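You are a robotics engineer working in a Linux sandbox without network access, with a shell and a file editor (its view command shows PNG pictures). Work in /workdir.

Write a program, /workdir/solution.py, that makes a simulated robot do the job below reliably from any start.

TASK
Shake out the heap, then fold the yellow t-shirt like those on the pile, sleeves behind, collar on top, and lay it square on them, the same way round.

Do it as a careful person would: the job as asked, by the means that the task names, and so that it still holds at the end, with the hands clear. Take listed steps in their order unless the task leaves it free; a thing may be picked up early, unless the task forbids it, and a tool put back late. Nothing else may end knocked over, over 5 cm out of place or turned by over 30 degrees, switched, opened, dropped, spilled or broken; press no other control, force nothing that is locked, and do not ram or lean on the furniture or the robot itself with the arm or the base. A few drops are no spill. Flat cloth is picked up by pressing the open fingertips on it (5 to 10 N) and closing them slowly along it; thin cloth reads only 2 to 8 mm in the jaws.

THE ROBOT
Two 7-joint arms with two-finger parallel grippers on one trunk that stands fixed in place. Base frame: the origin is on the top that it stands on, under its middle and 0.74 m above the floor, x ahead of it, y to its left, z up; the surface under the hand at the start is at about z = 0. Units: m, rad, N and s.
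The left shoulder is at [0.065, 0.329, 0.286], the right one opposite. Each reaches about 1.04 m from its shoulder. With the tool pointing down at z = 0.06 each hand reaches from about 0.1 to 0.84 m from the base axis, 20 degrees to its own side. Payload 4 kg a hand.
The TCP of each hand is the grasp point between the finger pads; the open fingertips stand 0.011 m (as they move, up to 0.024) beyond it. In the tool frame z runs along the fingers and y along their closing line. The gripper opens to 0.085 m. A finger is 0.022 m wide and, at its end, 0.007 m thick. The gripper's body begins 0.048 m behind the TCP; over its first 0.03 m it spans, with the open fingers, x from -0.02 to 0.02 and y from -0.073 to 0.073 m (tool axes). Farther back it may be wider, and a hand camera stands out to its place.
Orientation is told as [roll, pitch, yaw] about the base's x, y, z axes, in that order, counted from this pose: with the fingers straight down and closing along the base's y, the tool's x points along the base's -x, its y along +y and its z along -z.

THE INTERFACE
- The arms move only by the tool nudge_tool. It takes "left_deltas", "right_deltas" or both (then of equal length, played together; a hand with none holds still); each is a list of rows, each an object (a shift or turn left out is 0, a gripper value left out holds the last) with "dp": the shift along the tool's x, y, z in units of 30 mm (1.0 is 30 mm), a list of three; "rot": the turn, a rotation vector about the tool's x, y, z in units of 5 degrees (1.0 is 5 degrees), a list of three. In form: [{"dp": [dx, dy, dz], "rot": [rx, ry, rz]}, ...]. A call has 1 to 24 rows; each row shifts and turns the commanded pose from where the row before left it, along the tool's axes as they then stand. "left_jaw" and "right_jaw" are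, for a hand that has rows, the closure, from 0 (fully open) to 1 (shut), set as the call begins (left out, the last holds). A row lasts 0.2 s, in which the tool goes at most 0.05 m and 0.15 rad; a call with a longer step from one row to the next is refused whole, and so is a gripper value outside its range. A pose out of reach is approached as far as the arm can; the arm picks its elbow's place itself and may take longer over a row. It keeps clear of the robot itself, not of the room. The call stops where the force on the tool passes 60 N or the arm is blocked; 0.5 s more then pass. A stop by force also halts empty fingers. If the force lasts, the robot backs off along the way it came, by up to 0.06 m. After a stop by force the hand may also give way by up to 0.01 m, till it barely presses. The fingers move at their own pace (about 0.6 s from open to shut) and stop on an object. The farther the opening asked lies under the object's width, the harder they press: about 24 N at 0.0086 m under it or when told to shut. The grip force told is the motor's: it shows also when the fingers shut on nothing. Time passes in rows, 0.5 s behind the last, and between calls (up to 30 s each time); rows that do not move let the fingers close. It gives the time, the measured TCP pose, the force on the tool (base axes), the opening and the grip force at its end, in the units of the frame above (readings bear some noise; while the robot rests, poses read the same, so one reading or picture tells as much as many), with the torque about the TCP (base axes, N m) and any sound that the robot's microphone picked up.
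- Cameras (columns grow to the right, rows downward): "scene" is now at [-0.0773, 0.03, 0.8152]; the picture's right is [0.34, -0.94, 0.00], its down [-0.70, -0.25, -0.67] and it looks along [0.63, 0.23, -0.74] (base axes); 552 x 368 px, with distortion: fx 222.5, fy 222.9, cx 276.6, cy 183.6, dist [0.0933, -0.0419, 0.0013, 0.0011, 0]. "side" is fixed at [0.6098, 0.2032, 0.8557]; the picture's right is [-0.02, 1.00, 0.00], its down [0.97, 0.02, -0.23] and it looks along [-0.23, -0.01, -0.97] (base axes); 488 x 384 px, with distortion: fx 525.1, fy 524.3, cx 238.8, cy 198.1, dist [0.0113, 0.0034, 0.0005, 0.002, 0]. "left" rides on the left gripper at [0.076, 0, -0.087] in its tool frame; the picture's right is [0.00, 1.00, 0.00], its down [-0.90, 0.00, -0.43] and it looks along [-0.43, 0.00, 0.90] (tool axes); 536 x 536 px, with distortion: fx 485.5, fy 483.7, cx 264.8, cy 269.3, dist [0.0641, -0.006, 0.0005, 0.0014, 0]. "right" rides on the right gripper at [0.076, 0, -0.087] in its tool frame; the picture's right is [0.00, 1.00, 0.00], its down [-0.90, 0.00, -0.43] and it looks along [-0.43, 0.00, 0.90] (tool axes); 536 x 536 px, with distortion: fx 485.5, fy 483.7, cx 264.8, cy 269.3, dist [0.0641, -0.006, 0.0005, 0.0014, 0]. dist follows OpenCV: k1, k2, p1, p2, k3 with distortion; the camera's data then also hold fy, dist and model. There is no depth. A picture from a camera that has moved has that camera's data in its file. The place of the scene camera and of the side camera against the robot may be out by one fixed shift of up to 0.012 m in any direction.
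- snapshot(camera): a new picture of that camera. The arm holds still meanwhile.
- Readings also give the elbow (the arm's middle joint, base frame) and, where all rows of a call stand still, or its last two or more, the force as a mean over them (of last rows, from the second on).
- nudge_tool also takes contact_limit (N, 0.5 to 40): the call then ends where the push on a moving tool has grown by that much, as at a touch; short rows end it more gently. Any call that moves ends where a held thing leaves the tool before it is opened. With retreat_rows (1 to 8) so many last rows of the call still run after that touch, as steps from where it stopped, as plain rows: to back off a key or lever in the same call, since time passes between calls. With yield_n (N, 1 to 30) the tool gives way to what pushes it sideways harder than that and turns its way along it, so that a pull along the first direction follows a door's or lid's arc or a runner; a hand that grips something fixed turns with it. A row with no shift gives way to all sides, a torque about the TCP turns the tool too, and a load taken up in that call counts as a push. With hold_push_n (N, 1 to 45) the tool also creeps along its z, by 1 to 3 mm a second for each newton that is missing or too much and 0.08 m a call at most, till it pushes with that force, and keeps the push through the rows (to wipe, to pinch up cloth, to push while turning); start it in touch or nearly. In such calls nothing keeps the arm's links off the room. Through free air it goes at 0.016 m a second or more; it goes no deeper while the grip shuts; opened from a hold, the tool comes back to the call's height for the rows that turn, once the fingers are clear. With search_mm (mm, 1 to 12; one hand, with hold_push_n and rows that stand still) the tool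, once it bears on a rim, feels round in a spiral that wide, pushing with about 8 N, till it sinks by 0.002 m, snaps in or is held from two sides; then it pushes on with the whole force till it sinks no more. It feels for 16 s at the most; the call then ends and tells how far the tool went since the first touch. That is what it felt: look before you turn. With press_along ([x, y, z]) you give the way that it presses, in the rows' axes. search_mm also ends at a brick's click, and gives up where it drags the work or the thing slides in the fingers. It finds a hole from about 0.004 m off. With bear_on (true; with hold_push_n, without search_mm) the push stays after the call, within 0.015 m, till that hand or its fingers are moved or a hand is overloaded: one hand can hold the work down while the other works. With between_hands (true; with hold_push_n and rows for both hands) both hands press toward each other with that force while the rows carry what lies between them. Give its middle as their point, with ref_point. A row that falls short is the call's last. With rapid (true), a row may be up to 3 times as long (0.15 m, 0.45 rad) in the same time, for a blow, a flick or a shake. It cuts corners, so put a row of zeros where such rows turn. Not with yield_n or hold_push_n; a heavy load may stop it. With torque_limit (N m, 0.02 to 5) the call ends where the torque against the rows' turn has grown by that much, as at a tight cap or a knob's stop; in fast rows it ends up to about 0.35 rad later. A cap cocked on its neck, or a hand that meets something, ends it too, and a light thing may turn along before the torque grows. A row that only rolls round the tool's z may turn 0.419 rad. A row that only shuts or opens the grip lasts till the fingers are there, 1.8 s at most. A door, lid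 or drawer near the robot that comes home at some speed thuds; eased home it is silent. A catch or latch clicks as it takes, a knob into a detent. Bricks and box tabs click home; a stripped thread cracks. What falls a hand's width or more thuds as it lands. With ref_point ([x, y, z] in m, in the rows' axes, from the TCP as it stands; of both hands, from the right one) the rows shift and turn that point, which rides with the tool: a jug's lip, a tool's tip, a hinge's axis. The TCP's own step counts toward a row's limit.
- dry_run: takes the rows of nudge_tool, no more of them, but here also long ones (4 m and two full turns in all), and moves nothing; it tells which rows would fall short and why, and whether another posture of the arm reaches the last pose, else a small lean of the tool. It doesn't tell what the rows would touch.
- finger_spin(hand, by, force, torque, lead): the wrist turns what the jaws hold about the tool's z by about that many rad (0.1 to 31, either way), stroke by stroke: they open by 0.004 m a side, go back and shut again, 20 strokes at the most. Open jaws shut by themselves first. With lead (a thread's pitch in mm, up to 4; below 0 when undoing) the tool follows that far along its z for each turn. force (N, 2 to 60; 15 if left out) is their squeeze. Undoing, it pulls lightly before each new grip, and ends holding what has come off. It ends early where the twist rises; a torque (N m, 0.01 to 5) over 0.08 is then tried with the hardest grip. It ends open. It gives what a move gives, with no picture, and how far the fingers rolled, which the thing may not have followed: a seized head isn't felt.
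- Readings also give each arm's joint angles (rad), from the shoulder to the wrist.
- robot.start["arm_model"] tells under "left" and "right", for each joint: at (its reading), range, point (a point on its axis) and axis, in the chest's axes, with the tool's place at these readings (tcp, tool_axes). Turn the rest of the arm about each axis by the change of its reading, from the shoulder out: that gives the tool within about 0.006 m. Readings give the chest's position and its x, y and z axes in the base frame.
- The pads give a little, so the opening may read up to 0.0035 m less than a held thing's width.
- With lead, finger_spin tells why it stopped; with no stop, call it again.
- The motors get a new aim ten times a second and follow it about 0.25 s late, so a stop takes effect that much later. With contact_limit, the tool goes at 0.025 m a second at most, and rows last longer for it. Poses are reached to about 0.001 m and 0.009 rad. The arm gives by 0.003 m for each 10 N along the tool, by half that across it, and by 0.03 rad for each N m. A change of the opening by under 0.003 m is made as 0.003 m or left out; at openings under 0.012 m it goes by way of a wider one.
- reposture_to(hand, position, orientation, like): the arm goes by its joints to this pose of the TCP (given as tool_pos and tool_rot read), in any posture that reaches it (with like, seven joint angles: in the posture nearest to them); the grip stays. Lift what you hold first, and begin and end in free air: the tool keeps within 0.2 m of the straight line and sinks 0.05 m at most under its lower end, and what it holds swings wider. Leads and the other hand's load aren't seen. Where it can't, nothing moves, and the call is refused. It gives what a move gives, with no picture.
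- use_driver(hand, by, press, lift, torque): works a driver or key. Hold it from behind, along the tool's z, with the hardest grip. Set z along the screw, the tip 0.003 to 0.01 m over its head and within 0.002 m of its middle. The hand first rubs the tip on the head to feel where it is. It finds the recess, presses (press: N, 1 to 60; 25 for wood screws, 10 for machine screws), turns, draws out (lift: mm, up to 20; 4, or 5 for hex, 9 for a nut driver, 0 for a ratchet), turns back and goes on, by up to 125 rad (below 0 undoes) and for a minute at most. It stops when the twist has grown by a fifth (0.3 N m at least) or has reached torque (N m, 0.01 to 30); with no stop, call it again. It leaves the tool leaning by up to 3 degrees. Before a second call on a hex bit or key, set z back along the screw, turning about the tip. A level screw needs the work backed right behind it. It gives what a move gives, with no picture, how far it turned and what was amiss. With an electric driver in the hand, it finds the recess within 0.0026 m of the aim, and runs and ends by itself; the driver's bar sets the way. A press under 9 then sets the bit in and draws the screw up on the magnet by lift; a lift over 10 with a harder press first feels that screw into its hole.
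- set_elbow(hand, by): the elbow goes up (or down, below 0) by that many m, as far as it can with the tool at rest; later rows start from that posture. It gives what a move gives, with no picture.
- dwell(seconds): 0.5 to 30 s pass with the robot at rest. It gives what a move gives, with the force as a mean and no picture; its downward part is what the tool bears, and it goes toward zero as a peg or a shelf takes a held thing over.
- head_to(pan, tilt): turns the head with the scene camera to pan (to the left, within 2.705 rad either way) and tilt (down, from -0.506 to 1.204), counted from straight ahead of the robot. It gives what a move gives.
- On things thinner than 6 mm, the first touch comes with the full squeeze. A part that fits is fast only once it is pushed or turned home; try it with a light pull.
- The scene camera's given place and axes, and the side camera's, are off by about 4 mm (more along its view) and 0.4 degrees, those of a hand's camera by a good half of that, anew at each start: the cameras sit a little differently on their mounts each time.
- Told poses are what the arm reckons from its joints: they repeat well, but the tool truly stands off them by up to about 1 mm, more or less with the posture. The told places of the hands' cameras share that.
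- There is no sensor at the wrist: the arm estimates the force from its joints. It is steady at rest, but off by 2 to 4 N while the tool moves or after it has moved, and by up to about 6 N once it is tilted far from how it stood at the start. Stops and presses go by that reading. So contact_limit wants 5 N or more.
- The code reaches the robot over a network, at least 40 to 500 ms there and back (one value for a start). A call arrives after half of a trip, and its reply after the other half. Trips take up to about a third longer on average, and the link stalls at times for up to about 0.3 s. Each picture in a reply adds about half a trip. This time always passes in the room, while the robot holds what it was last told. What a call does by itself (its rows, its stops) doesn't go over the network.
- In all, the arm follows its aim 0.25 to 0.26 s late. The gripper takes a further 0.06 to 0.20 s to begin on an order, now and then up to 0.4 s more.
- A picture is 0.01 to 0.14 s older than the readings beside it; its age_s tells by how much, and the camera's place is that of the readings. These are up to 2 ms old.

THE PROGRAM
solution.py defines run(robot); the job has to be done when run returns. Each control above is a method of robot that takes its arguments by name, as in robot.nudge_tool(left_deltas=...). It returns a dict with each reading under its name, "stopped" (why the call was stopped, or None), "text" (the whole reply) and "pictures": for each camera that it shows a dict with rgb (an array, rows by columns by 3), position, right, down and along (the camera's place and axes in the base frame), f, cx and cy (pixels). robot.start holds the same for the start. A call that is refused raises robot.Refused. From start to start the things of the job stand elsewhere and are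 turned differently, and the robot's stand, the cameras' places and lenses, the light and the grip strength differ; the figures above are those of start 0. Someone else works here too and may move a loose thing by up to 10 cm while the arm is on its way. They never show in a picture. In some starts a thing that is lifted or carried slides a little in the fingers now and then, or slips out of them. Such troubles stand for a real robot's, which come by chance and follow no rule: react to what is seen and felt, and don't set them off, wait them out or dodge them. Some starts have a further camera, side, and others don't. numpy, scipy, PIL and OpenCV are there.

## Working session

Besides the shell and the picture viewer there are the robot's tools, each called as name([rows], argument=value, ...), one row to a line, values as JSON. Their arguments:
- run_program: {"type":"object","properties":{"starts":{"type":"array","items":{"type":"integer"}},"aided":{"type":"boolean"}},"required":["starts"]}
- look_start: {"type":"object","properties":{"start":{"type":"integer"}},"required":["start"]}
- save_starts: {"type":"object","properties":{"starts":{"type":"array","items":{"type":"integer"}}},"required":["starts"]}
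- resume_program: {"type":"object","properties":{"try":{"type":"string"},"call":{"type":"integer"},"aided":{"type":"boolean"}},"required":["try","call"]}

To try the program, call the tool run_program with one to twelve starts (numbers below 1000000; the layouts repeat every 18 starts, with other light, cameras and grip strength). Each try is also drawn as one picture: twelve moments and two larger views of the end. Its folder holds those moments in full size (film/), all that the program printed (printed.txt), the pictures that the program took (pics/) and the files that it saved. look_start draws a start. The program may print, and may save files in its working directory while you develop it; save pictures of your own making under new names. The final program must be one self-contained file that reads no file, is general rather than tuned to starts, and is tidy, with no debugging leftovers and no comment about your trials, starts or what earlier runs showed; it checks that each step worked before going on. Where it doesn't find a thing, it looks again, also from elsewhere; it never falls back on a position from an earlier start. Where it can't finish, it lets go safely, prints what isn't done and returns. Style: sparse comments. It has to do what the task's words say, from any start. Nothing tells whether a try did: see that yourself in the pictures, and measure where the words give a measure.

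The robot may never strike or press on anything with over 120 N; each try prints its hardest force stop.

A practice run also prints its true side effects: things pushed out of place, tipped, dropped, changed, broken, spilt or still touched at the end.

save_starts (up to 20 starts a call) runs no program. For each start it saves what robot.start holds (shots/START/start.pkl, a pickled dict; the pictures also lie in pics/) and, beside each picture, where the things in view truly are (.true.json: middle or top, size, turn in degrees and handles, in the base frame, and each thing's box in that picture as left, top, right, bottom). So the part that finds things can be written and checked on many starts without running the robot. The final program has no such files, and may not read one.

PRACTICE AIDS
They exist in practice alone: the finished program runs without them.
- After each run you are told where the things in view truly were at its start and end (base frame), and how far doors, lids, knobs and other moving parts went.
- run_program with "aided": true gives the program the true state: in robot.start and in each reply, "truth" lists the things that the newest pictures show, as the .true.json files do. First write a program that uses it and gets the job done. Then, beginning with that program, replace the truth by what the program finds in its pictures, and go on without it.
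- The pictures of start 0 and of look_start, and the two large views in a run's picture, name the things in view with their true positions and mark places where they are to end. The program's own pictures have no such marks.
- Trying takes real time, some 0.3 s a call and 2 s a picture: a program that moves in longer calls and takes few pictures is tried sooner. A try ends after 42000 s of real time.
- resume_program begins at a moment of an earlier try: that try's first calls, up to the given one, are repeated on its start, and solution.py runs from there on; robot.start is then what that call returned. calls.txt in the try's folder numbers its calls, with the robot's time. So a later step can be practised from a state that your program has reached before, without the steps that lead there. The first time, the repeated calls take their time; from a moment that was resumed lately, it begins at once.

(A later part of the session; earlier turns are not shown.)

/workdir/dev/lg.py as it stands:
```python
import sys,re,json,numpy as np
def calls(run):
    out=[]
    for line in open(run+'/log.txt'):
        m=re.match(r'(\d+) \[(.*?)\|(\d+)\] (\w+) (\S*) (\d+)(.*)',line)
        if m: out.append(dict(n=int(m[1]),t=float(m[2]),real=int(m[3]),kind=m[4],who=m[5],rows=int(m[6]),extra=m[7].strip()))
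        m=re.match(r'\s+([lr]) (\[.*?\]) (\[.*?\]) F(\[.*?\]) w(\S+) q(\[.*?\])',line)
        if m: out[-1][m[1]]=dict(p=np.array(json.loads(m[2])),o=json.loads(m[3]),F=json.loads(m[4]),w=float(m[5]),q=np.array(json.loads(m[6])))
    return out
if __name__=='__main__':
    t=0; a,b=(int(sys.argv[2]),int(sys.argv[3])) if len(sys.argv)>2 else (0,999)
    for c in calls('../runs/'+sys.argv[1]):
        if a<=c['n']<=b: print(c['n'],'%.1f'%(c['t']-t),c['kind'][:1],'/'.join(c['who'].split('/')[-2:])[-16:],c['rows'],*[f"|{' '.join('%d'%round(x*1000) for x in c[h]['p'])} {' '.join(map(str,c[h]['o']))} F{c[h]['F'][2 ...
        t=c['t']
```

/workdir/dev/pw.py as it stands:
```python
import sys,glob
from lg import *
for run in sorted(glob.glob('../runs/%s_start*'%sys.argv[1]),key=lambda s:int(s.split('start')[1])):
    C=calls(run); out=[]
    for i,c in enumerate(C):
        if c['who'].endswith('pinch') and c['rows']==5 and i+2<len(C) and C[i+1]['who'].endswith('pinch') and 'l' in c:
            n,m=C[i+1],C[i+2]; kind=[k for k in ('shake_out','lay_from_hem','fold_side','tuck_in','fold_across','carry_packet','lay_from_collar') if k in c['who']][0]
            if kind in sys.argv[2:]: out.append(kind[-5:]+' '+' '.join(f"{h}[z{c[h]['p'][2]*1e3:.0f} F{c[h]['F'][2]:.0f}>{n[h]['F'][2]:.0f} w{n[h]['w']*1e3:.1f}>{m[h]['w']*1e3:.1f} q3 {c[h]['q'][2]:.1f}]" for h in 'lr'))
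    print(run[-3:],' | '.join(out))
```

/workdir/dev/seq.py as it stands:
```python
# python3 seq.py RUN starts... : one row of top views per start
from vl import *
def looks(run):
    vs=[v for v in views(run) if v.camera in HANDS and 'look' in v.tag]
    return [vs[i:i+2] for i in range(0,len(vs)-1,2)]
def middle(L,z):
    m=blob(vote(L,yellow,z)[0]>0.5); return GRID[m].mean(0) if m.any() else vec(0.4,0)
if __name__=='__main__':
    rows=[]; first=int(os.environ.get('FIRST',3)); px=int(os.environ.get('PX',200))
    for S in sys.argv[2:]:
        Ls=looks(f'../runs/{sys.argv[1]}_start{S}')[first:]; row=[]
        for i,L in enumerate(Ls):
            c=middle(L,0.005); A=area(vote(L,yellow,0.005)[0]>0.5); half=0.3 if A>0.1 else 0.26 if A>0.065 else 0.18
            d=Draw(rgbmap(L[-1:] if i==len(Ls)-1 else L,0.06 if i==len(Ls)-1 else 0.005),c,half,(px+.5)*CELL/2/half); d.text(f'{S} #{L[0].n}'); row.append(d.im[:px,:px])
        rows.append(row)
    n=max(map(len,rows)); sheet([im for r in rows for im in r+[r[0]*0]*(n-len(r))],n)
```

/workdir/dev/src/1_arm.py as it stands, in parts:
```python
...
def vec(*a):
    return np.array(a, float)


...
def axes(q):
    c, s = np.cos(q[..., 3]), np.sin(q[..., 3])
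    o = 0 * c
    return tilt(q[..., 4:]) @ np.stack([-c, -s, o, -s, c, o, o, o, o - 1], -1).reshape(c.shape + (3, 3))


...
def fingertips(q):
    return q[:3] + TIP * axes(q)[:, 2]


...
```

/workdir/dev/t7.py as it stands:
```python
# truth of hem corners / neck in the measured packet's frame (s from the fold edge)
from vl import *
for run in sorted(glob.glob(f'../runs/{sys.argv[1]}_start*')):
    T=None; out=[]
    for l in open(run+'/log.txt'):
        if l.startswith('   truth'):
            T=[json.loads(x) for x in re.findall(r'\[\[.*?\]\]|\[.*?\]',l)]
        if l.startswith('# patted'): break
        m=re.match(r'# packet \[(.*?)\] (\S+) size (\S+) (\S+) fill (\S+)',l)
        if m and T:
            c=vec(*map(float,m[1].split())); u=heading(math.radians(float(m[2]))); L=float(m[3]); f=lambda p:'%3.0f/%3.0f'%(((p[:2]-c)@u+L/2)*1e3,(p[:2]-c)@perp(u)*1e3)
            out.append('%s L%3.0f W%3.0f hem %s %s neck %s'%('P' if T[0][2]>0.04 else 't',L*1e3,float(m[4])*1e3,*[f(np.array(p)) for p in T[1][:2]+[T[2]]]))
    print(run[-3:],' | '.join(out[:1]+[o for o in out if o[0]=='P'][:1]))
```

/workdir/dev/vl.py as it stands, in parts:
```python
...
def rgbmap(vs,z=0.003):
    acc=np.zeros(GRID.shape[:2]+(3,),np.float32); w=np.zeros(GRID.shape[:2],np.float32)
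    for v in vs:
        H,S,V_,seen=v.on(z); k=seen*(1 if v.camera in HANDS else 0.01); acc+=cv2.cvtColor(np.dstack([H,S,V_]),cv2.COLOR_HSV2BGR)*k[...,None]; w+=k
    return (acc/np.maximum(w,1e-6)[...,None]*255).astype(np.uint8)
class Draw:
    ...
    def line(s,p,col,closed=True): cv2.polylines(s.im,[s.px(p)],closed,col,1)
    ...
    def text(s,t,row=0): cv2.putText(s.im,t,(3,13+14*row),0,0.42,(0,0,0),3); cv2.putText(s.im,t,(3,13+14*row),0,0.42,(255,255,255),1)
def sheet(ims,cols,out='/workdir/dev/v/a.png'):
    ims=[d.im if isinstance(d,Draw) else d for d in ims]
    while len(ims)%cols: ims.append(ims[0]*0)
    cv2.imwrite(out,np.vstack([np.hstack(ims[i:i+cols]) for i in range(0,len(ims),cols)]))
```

View /workdir/dev/v/a.png

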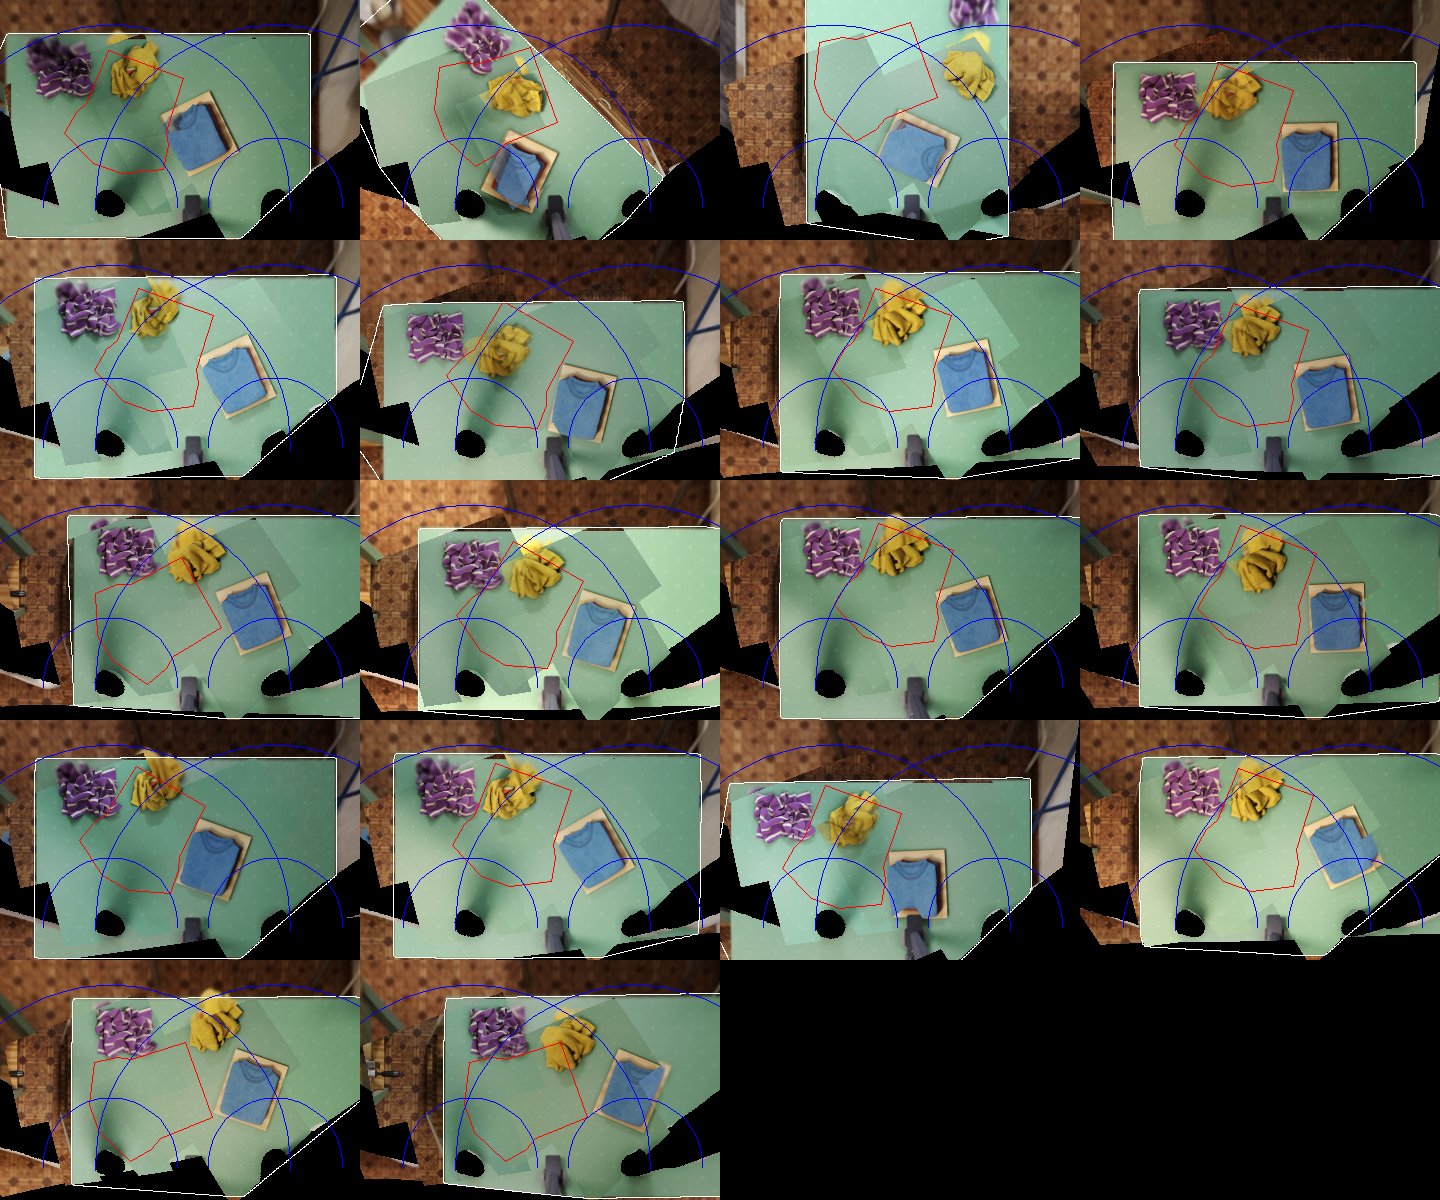

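```bash
cd /workdir/runs; grep -h -B3 -A5 "changed by as much" 012_start259/log.txt 012_start263/log.txt | cut -c1-220; echo; for s in 252 255 258 262; do grep -A2 -E "lay_from_hem/lay/lay [0-9]|carry_packet [0-9]|lay_packet [0-9]" 012_start$s/log.txt | cut -c1-110 | grep -v "^--" | head -18; done
```

```text
130 [242.2|6299] nudge spread/spread/shake_out/lay_out/lay/lay 7
      l [0.1682, -0.1772, 0.3796] [63, 0, 0] F[1.6, 0.5, -0.5] w0.0032 q[1.26, 0.52, -0.2, 0.94, 0.1, 1.69, 0.62]
      r [0.355, -0.2692, 0.3804] [-117, -7, 0] F[-0.6, -0.8, -0.1] w0.0052 q[-0.13, 0.07, -0.34, 1.57, -0.0, 1.63, 0.9]
131 [244.9|6520] nudge spread/spread/shake_out/lay_out/lay/lay 4 stopped in row 3 (left hand): the force on the tool changed by as much as was asked; the commanded pose now lies on the row's line, as far along as the too
      l [0.1396, -0.1609, 0.3805] [64, 1, -4] F[6.5, -2.6, -0.1] w0.0032 q[1.28, 0.41, -0.22, 1.12, 0.09, 1.56, 0.56]
      r [0.3862, -0.2845, 0.3801] [-117, -4, 0] F[-6.1, 1.4, 0.6] w0.0052 q[-0.16, 0.1, -0.31, 1.53, 0.01, 1.59, 0.95]
132 [248.4|6811] nudge spread/spread/shake_out/lay_out/lay/lay 11
      l [0.4097, -0.3562, 0.376] [9, 20, -28] F[0.0, -1.1, 0.0] w0.0027 q[1.04, 0.78, -0.31, 0.68, 0.39, 1.14, 1.73]
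      r [0.4667, -0.6048, 0.3818] [-171, 1, 0] F[-0.2, -0.2, -0.3] w0.0048 q[-0.56, 0.42, 0.08, 1.08, -0.03, 1.62, 0.78]
--
145 [274.2|7589] nudge spread/spread/shake_out/lay_out/lay/lay 9
      l [0.4364, -0.3248, 0.3786] [132, 14, -27] F[-0.4, -0.9, -1.2] w0.0032 q[1.15, 0.75, 0.36, 0.67, -0.35, 1.22, -0.09]
      r [0.2555, -0.5748, 0.3826] [-237, -7, 7] F[1.4, -1.3, -0.5] w0.0056 q[-0.48, 0.12, 0.48, 1.51, -0.03, 1.69, -0.05]
146 [276.8|7695] nudge spread/spread/shake_out/lay_out/lay/lay 2 stopped in row 2 (right hand): the force on the tool changed by as much as was asked; the commanded pose now lies on the row's line, as far along as the to
      l [0.4511, -0.3042, 0.378] [132, 19, -23] F[-2.7, -5.7, 0.0] w0.0032 q[1.18, 0.75, 0.41, 0.67, -0.26, 1.25, -0.09]
      r [0.2336, -0.6015, 0.382] [-237, -7, 7] F[4.6, 2.6, -1.2] w0.0056 q[-0.55, 0.15, 0.52, 1.49, -0.03, 1.7, 0.07]
147 [282.1|7904] nudge spread/spread/shake_out/lay_out/lay/lay 20
      l [0.2491, 0.1157, 0.3796] [242, -7, 7] F[2.7, -1.3, -0.9] w0.0032 q[1.48, 0.05, 0.69, 1.6, -0.03, 1.67, -1.87]
      r [0.5567, -0.0023, 0.3734] [-128, 6, 7] F[0.2, -1.1, -0.8] w0.0052 q[0.47, 0.61, -0.22, 0.83, 0.1, 1.56, 0.28]
--
133 [319.1|6920] nudge spread/spread/shake_out/lay_out/lay/lay 7
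      l [0.2562, -0.1879, 0.381] [230, 0, -7] F[0.7, 0.5, -1.9] w0.004 q[1.37, 0.52, 0.39, 0.95, -0.25, 1.59, -1.92]
      r [0.403, -0.3135, 0.3803] [-131, -7, 0] F[2.4, -0.3, -0.7] w0.0036 q[0.02, 0.16, -0.02, 1.46, -0.0, 1.65, 0.82]
134 [321.8|7120] nudge spread/spread/shake_out/lay_out/lay/lay 4 stopped in row 2 (left hand): the force on the tool changed by as much as was asked; the commanded pose now lies on the row's line, as far along as the too
      l [0.2337, -0.1698, 0.3802] [230, 1, -6] F[5.4, -3.8, -0.1] w0.004 q[1.43, 0.46, 0.39, 1.04, -0.21, 1.57, -1.97]
      r [0.4263, -0.3327, 0.3797] [-131, -5, 0] F[-1.4, 1.5, -2.8] w0.0036 q[-0.01, 0.19, 0.0, 1.41, -0.0, 1.63, 0.87]
135 [326.1|7289] nudge spread/spread/shake_out/lay_out/lay/lay 13
      l [0.5441, 0.1309, 0.3789] [169, -1, 1] F[0.3, -2.3, -1.5] w0.0032 q[0.51, 0.54, 0.26, 0.91, -0.12, 1.72, -0.11]
      r [0.5059, -0.0856, 0.3794] [-191, 0, 0] F[4.3, 0.1, -2.4] w0.0036 q[0.51, 0.48, 0.01, 1.0, 0.0, 1.66, -0.69]

34 [69.8|1401] nudge spread/spread/lay_from_hem/lay/lay 17
      l [0.4433, 0.3961, 0.4957] [250, 7, 7] F[-0.1, 0.0, 0.4] w0.0032 q[-0.0, 0.11, 0.1, 1.14, 0.09, 1.75, -1
      r [0.3431, 0.1214, 0.4921] [-110, 7, 14] F[-1.5, -0.1, -0.7] w0.0028 q[0.95, 0.39, -0.08, 0.81, 0.01, 1.
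35 [71.7|1465] nudge spread/spread/lay_from_hem/lay/lay 6
      l [0.443, 0.3966, 0.4962] [250, 7, 7] F[0.2, 0.2, 1.2] w0.0032 q[-0.01, 0.11, 0.1, 1.15, 0.1, 1.75, -1.0
      r [0.3438, 0.1213, 0.4922] [-110, 7, 14] F[-1.0, -3.0, 1.9] w0.0028 q[0.96, 0.39, -0.06, 0.81, 0.0, 1.68
36 [77.1|1658] nudge spread/spread/lay_from_hem/lay/lay 23
      l [0.6675, 0.316, 0.0324] [250, -13, 10] F[0.9, -1.0, 1.0] w0.0032 q[0.15, 1.18, 0.18, 0.78, -0.02, 1.43
      r [0.5713, 0.0455, 0.026] [-110, -20, 10] F[-2.7, -2.0, -0.8] w0.0024 q[0.43, 1.26, -0.17, 0.66, -0.16, 
106 [221.3|4998] nudge stack/stack/attempt/attempt/logged/carry_packet 6
      l [0.5316, 0.2929, 0.1551] [69, -7, -7] F[1.3, -1.8, 0.3] w0.0064 q[-0.11, 0.63, -0.17, 1.52, -0.03, 1.1
      r [0.4845, 0.1649, 0.1585] [-291, -7, 14] F[-0.4, -2.0, 0.5] w0.0084 q[0.86, 0.89, 0.28, 1.01, -0.5, 1.2
107 [226.2|5209] nudge stack/stack/attempt/attempt/logged/carry_packet/lay_packet 17
      l [0.2322, -0.0068, 0.2706] [118, 0, -7] F[1.6, -0.1, 0.4] w0.0064 q[0.69, 0.16, -0.41, 1.83, 0.0, 1.05,
      r [0.2983, -0.1296, 0.2733] [-241, -14, 7] F[-0.5, -1.8, -0.7] w0.008 q[0.67, 0.15, 0.22, 1.85, -0.25, 1
111 [231.1|5459] nudge stack/stack/attempt/attempt/logged/carry_packet/lay_packet 12
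      l [0.3712, 0.0655, 0.0874] [119, -24, -23] F[0.8, -1.9, 1.0] w0.0064 q[0.04, 0.77, -0.45, 1.8, -0.28, 0.
      r [0.4343, -0.0553, 0.0906] [-241, -30, -9] F[-1.9, -1.8, 1.5] w0.008 q[0.62, 0.98, 0.18, 1.14, -0.25, 1
33 [61.7|1348] nudge spread/spread/lay_from_hem/lay/lay 14
      l [0.3815, 0.2883, 0.493] [250, 7, 0] F[-0.4, 0.0, 0.6] w0.0033 q[0.59, -0.04, 0.41, 1.31, 0.04, 1.76, -
      r [0.2835, 0.0154, 0.4917] [-110, 7, 7] F[-1.1, 1.3, 0.0] w0.0026 q[0.8, 0.15, -0.29, 1.12, 0.1, 1.71, 0
34 [64.0|1416] nudge spread/spread/lay_from_hem/lay/lay 6
      l [0.3805, 0.288, 0.493] [250, 7, 0] F[-1.6, -1.4, 0.9] w0.0033 q[0.65, -0.06, 0.47, 1.32, 0.05, 1.75, -
      r [0.2836, 0.0157, 0.4916] [-110, 7, 7] F[-1.1, 0.2, -1.3] w0.0026 q[0.79, 0.16, -0.3, 1.12, 0.1, 1.71, 
35 [69.3|1600] nudge spread/spread/lay_from_hem/lay/lay 23
      l [0.6094, 0.2063, 0.0282] [250, -20, 10] F[-0.2, 0.1, 0.6] w0.0033 q[0.42, 1.21, 0.5, 0.82, -0.35, 1.56
      r [0.5115, -0.0628, 0.0267] [-110, -20, 10] F[-1.4, 1.5, -1.1] w0.0026 q[0.22, 1.03, -0.3, 1.26, -0.05, 
87 [175.8|4016] nudge stack/stack/attempt/attempt/logged/carry_packet 6
      l [0.4719, 0.1671, 0.1551] [88, 0, -7] F[-0.8, -0.6, 0.1] w0.0069 q[0.35, 0.46, 0.07, 1.79, -0.19, 0.86,
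      r [0.4331, 0.039, 0.1546] [-289, -7, 14] F[-1.2, 0.9, -0.6] w0.0079 q[0.85, 0.63, 0.36, 1.55, -0.56, 1.0
88 [180.4|4251] nudge stack/stack/attempt/attempt/logged/carry_packet/lay_packet 16
      l [0.1529, -0.0843, 0.274] [109, 0, -13] F[1.0, -0.6, -0.2] w0.0069 q[1.08, 0.18, -0.27, 1.81, -0.01, 0.
      r [0.1658, -0.2152, 0.2712] [-268, -27, 0] F[-1.1, 1.2, -1.4] w0.0079 q[0.86, -0.01, 0.43, 2.11, -0.19, 
92 [185.0|4510] nudge stack/stack/attempt/attempt/logged/carry_packet/lay_packet 11
      l [0.3046, -0.0804, 0.0928] [109, -20, -8] F[0.2, 0.8, 0.3] w0.0069 q[0.66, 0.75, -0.24, 1.59, -0.24, 0.
      r [0.315, -0.2125, 0.0903] [-268, -41, 6] F[-0.6, 1.5, -0.4] w0.0076 q[0.5, 0.81, 0.48, 1.8, -0.46, 1.38
32 [81.7|1947] nudge spread/spread/lay_from_hem/lay/lay 20
      l [0.446, 0.2215, 0.4962] [249, 7, -7] F[-2.6, 0.4, 1.0] w0.0036 q[0.07, 0.14, -0.16, 1.11, -0.07, 1.74,
      r [0.343, -0.0541, 0.4922] [-112, 7, 7] F[0.2, 0.9, -1.0] w0.0036 q[0.77, 0.1, -0.0, 1.17, 0.0, 1.7, 0.4
33 [84.0|2017] nudge spread/spread/lay_from_hem/lay/lay 6
      l [0.4465, 0.2214, 0.4958] [249, 7, -7] F[-2.1, -2.5, 1.4] w0.0036 q[0.07, 0.14, -0.17, 1.11, -0.06, 1.7
      r [0.3431, -0.0549, 0.4923] [-112, 7, 7] F[-1.0, -0.7, -1.2] w0.0036 q[0.82, 0.1, 0.06, 1.18, -0.01, 1.7
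34 [89.4|2176] nudge spread/spread/lay_from_hem/lay/lay 23
      l [0.6696, 0.1413, 0.0316] [248, -13, -4] F[-2.2, 1.1, 0.5] w0.0036 q[0.18, 1.26, -0.26, 0.6, 0.11, 1.5,
      r [0.5708, -0.1335, 0.027] [-111, -20, 10] F[0.5, 1.2, -0.1] w0.0032 q[0.22, 1.08, -0.01, 1.08, -0.25, 1
104 [243.5|5593] nudge stack/stack/attempt/attempt/logged/carry_packet 6
      l [0.5392, 0.1194, 0.1591] [72, -7, -7] F[-2.0, -0.2, -0.5] w0.0076 q[0.14, 0.72, -0.33, 1.36, 0.06, 1.1
      r [0.4761, 0.0069, 0.1557] [-299, 0, 14] F[0.6, 0.8, -1.3] w0.0084 q[0.85, 0.62, 0.45, 1.6, -0.59, 0.95,
105 [247.9|5794] nudge stack/stack/attempt/attempt/logged/carry_packet/lay_packet 18
      l [0.2275, -0.1753, 0.2727] [114, 0, -7] F[-1.5, 1.0, 1.9] w0.0072 q[1.06, 0.5, -0.28, 1.34, 0.11, 1.21,
      r [0.2596, -0.297, 0.271] [-257, -21, 7] F[0.5, 1.1, -1.8] w0.008 q[0.58, 0.07, 0.64, 2.0, -0.13, 1.46, 
109 [252.3|6028] nudge stack/stack/attempt/attempt/logged/carry_packet/lay_packet 12
      l [0.3802, -0.136, 0.0904] [115, -27, -22] F[-1.7, -1.0, 2.8] w0.0068 q[0.42, 0.98, -0.47, 1.32, -0.24, 
      r [0.4086, -0.2593, 0.0867] [-257, -33, -1] F[0.0, 1.1, 1.3] w0.0076 q[0.47, 0.87, 0.55, 1.58, -0.38, 1.
31 [69.4|1494] nudge spread/spread/lay_from_hem/lay/lay 20
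      l [0.4505, 0.1965, 0.4953] [250, 14, 0] F[-0.1, 0.9, 0.1] w0.0036 q[0.42, 0.1, 0.03, 1.17, 0.09, 1.65, -
      r [0.356, -0.0725, 0.4959] [-110, 7, 7] F[0.4, 2.5, 0.8] w0.0032 q[0.78, 0.1, 0.1, 1.16, -0.03, 1.72, 0.
32 [71.8|1565] nudge spread/spread/lay_from_hem/lay/lay 6
      l [0.4505, 0.197, 0.4958] [250, 14, 0] F[0.5, 1.5, 0.5] w0.0036 q[0.46, 0.1, 0.07, 1.18, 0.08, 1.64, -1.
      r [0.3557, -0.0714, 0.4956] [-110, 7, 7] F[2.3, 0.4, 0.3] w0.0032 q[0.77, 0.1, 0.07, 1.16, -0.02, 1.71, 
33 [77.3|1739] nudge spread/spread/lay_from_hem/lay/lay 23
      l [0.6757, 0.1181, 0.0301] [250, -6, 3] F[-1.1, 0.1, 2.4] w0.0036 q[0.38, 1.19, 0.14, 0.72, -0.12, 1.35,
      r [0.5867, -0.1532, 0.0302] [-110, -27, 10] F[2.7, 2.1, 0.0] w0.0032 q[0.21, 1.21, 0.06, 0.8, -0.3, 1.58
100 [209.3|4770] nudge stack/stack/attempt/attempt/logged/carry_packet 6
      l [0.5427, 0.1021, 0.1568] [79, 0, -7] F[0.0, 0.7, -0.4] w0.0076 q[0.15, 0.67, -0.37, 1.47, 0.14, 0.99, 
      r [0.4979, -0.0224, 0.1555] [-298, -6, 14] F[1.6, 1.1, -0.5] w0.0067 q[0.57, 0.66, 0.19, 1.47, -0.44, 1.
101 [213.7|5002] nudge stack/stack/attempt/attempt/logged/carry_packet/lay_packet 19
      l [0.2264, -0.2008, 0.2704] [118, 0, -7] F[0.2, 0.9, -1.5] w0.0076 q[1.07, 0.56, -0.3, 1.25, 0.14, 1.24,
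      r [0.2677, -0.3248, 0.2665] [-259, -20, 7] F[2.6, 0.8, 0.9] w0.0063 q[0.19, 0.09, 0.34, 1.98, -0.11, 1.4
105 [217.4|5203] nudge stack/stack/attempt/attempt/logged/carry_packet/lay_packet 12
      l [0.3746, -0.1507, 0.0886] [118, -26, -18] F[-0.7, 1.5, -0.1] w0.0076 q[0.48, 0.99, -0.48, 1.25, -0.16,
      r [0.4141, -0.273, 0.083] [-259, -39, -4] F[1.5, 0.7, 2.3] w0.0063 q[0.28, 0.92, 0.25, 1.45, -0.17, 1.48
```

```bash
cd /workdir/dev; python3 - <<'E'
from seq import *
from lg import calls
ims=[]
for a in ['012_start252','012_start256','012_start266','012_start254','011_start238','011_start247','012_start255','012_start262']:
    run='../runs/'+a; Ls=looks(run); C=calls(run); A,B=Ls[3],Ls[4]
    x=[c for c in C if A[0].n<c['n']<B[0].n and 'r' in c and c['who'].endswith('pinch') and c['r']['w']<0.02][0]; c=fingertips(np.r_[x['r']['p'],np.radians(x['r']['o'])])[:2]+vec(-0.06,-0.04)
    for L in (A,B):
        d=Draw(rgbmap(L,0.004),c,0.12,3); d.text(a[-3:])
        for x in C:
            if A[0].n<x['n']<B[0].n and 'r' in x and x['r']['p'][2]<0.06 and (L is B)==(x['who'].endswith('fold_over')):
                h='r'; q=np.r_[x[h]['p'],np.radians(x[h]['o'])]; p=fingertips(q); R=axes(q)
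                for s in (1,-1): d.line([p+s*R[:,1]*x[h]['w']/2+R[:,0]*0.011,p+s*R[:,1]*x[h]['w']/2-R[:,0]*0.011],(255,0,0) if x[h]['w']>0.02 else (0,0,255))
        ims.append(d)
sheet(ims,4)
E
```

```text
(no output)
```

View /workdir/dev/v/a.png

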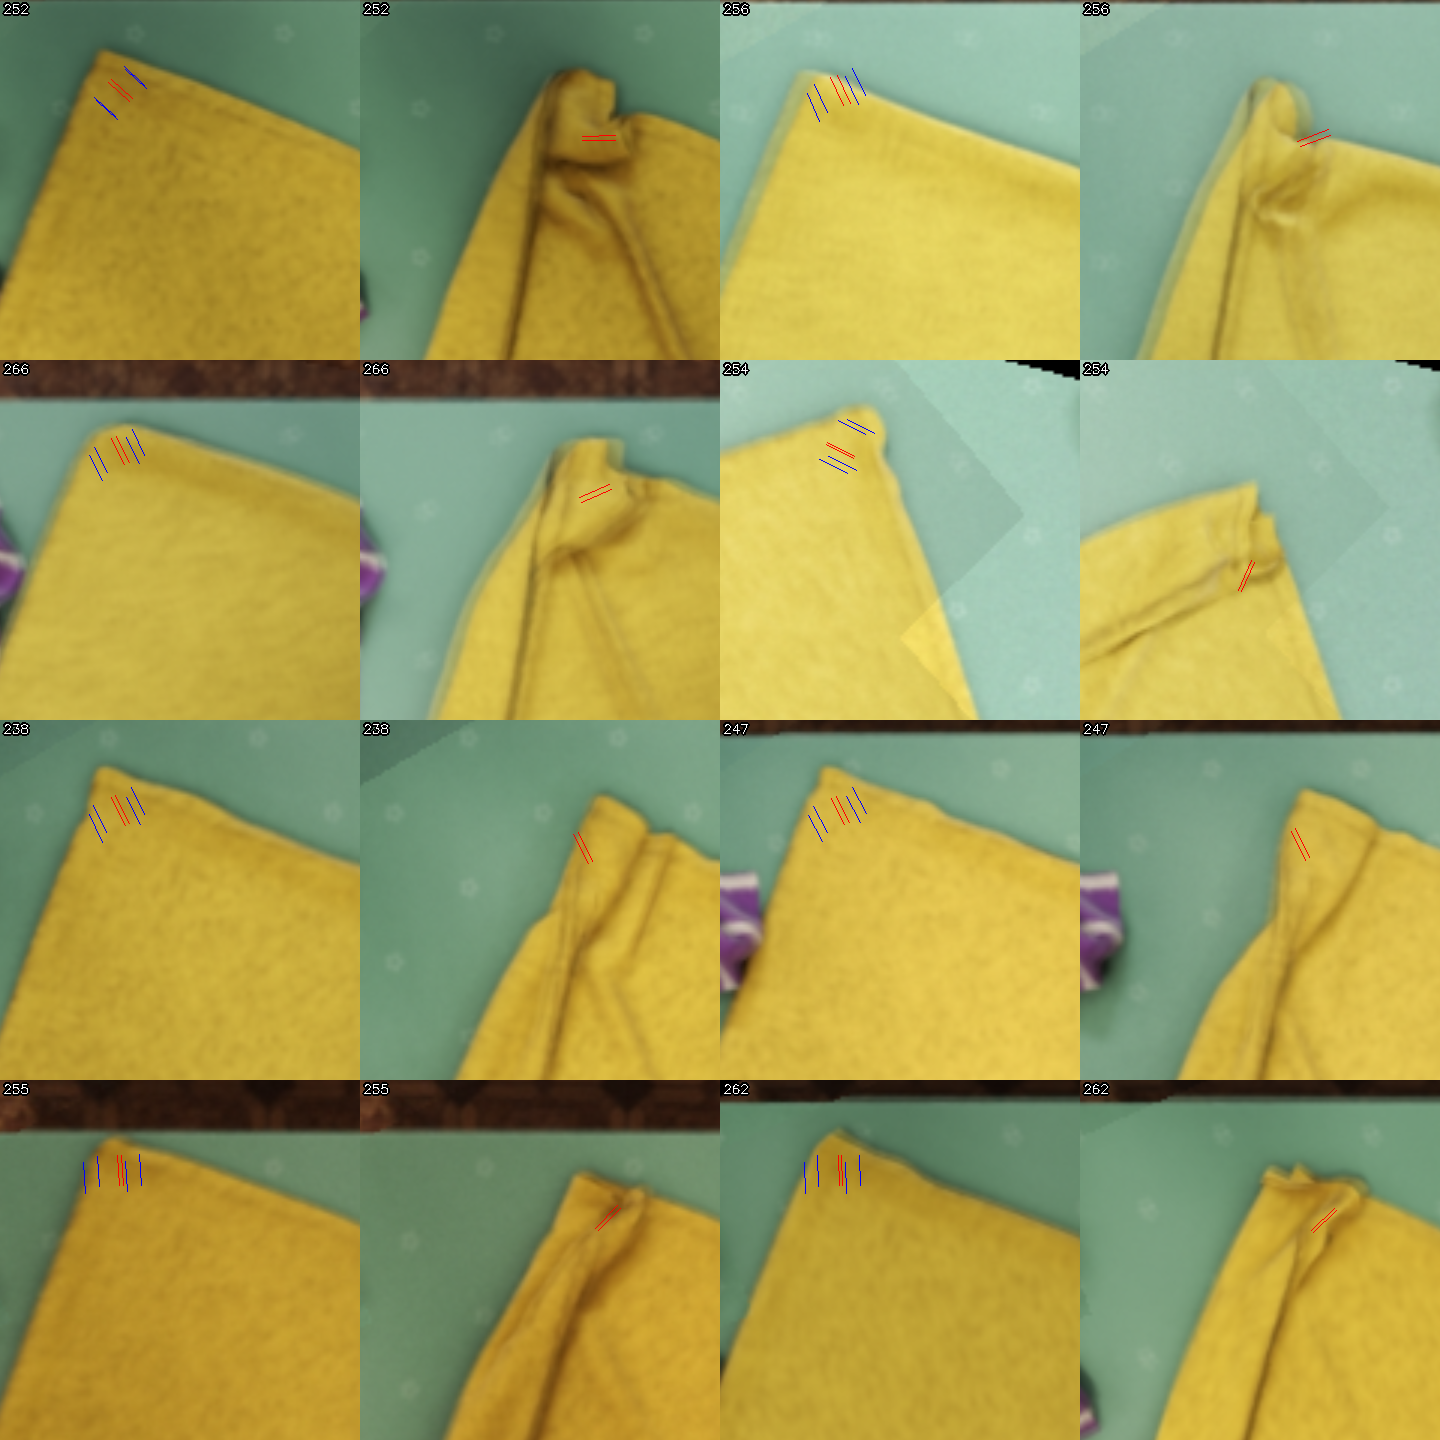

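```bash
cd /workdir/dev; for r in 008 009 011; do python3 pw.py $r carry_packet 2>&1 | cut -c1-200; python3 t7.py $r 2>&1; done
```

```text
Traceback (most recent call last):
  File "/workdir/dev/pw.py", line 7, in <module>
    n,m=C[i+1],C[i+2]; kind=[k for k in ('shake_out','lay_from_hem','fold_side','tuck_in','fold_across','carry_packet','lay_from_collar') if k in c['who']][0]
                            ~~~~~~~~~~~~~~~~~~~~~~~~~~~~~~~~~~~~~~~~~~~~~~~~~~~~~~~~~~~~~~~~~~~~~~~~~~~~~~~~~~~~~~~~~~~~~~~~~~~~~~~~~~~~~~~~~~~~~~~~~~~~~~~^^^
IndexError: list index out of range
100 
101 
119 
t28 
t43 
t46 
t47 
t61 
t64 
t65 
t82 
t83 
216 acket l[z27 F5>10 w7.2>6.5 q3 -0.1] r[z27 F4>6 w7.6>7.2 q3 0.7]
217 
218 acket l[z30 F5>6 w6.4>4.8 q3 0.3] r[z30 F3>6 w8.4>7.6 q3 -0.4]
219 acket l[z28 F6>11 w11.1>8.7 q3 -0.0] r[z27 F4>9 w8.7>7.5 q3 0.8]
220 
221 acket l[z27 F3>5 w8.0>7.6 q3 1.0] r[z28 F3>5 w6.0>5.2 q3 -0.1]
222 acket l[z29 F4>8 w8.4>8.1 q3 0.0] r[z27 F4>10 w9.5>8.7 q3 0.9]
224 
225 acket l[z26 F6>10 w4.3>4.3 q3 0.7] r[z31 F1>2 w3.5>3.5 q3 1.0]
228 acket l[z28 F6>11 w10.9>9.5 q3 0.8] r[z27 F2>4 w6.5>6.0 q3 -0.1]
230 acket l[z28 F4>10 w8.4>7.6 q3 -0.5] r[z28 F3>8 w8.4>7.6 q3 0.8]
232 acket l[z27 F4>6 w7.7>6.5 q3 0.9] r[z29 F2>6 w5.9>4.7 q3 -0.2]
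216 t L220 W174 hem 169/ 72 193/-24 neck 210/  6 | P L212 W177 hem 165/ 72 191/-18 neck 199/ 15
217 
218 t L213 W183 hem 179/ 57 195/-48 neck 207/ -0 | P L209 W185 hem 189/ 59 182/-43 neck 197/ 11
219 t L201 W175 hem 197/ 22 192/-32 neck 164/-10 | P L207 W175 hem 180/ 25 176/-27 neck 192/ -2
220 
221 t L208 W180 hem 191/ 14 185/-36 neck 167/  6 | P L208 W187 hem 193/ 33 193/-25 neck 199/ 19
222 t L213 W185 hem 192/ 15 189/-39 neck 208/ -8 | P L211 W187 hem 187/  7 191/-33 neck 200/ -8
224 
225 t L221 W189 hem 167/ 39 185/-45 neck 208/  3
228 t L197 W181 hem 178/ 76 170/-73 neck 162/  2 | P L217 W182 hem 177/ 62 165/-83 neck 210/ -4
230 t L198 W194 hem 185/ 80 187/-34 neck 149/  3 | P L213 W198 hem 181/ 76 172/-41 neck 198/  3
232 t L228 W191 hem 208/ 57 219/-48 neck 134/-75 | P L266 W193 hem 255/ 51 251/-37 neck 150/-79
235 
236 acket l[z28 F4>10 w8.0>7.2 q3 0.4] r[z28 F6>5 w7.2>6.8 q3 0.0]
238 acket l[z28 F4>10 w8.0>7.7 q3 -0.2] r[z27 F5>11 w8.3>7.1 q3 0.3]
241 acket l[z27 F5>12 w7.6>40.4 q3 -0.3] r[z26 F4>8 w6.4>40.4 q3 0.3] | acket l[z27 F6>11 w6.8>39.6 q3 -0.3] r[z26 F4>9 w7.6>39.6 q3 0.3] | acket l[z27 F6>12 w8.4>7.6 q3 -0.3] r[z27 F3>11 w6.8>5.2 q3 
242 acket l[z27 F4>9 w9.1>8.0 q3 -0.5] r[z29 F2>6 w8.7>8.7 q3 0.0]
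243 
244 acket l[z27 F4>9 w6.4>40.3 q3 0.1] r[z28 F2>8 w7.5>40.3 q3 0.4] | acket l[z28 F5>10 w4.9>40.9 q3 -0.0] r[z28 F3>7 w7.2>40.0 q3 0.2] | acket l[z28 F4>10 w7.2>6.1 q3 -0.1] r[z27 F3>8 w7.2>6.7 q3 0.3
245 
247 acket l[z26 F3>8 w8.4>7.6 q3 -0.3] r[z26 F4>9 w10.1>8.4 q3 0.2]
249 acket l[z27 F4>11 w8.0>7.6 q3 -0.2] r[z26 F2>8 w7.6>6.9 q3 0.1]
250 acket l[z27 F2>12 w8.8>8.0 q3 0.3] r[z29 F2>6 w8.8>8.8 q3 -0.1]
251 acket l[z28 F4>8 w9.2>7.9 q3 -0.4] r[z26 F2>9 w8.4>7.6 q3 0.3]
235 t L218 W223 hem 184/ 45 194/-72 neck 179/  1
236 t L207 W192 hem 194/ 55 192/-48 neck 173/  8 | P L224 W187 hem 195/ 60 184/-39 neck 201/ 18
238 t L221 W197 hem 191/ 94 188/-36 neck 208/ -4 | P L202 W199 hem 182/ 94 178/-39 neck 191/-10
241 t L216 W194 hem 195/ 35 204/-46 neck 204/  7 | P L212 W189 hem 193/ 39 190/-33 neck 207/ 14
242 t L207 W195 hem 192/ 46 187/-37 neck 179/-10 | P L220 W196 hem 203/ 46 181/-30 neck 204/  7
243 
244 t L224 W195 hem 190/ 35 193/-41 neck 215/  2 | P L209 W204 hem 192/ 37 182/-44 neck 206/ -5
245 t L222 W200 hem 186/ 56 184/-50 neck 215/ -2
247 t L215 W201 hem 201/ 88 198/-44 neck 204/-22 | P L212 W202 hem 189/ 89 192/-39 neck 200/-18
249 t L213 W198 hem 189/ 43 189/-61 neck 173/ -5 | P L224 W200 hem 185/ 43 191/-59 neck 215/ -0
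250 t L198 W190 hem 185/ 26 198/-45 neck 186/-16 | P L212 W196 hem 187/ 28 185/-42 neck 197/ -7
251 t L216 W193 hem 200/ 23 189/-52 neck 204/  1 | P L217 W196 hem 201/ 27 187/-51 neck 203/  4
```

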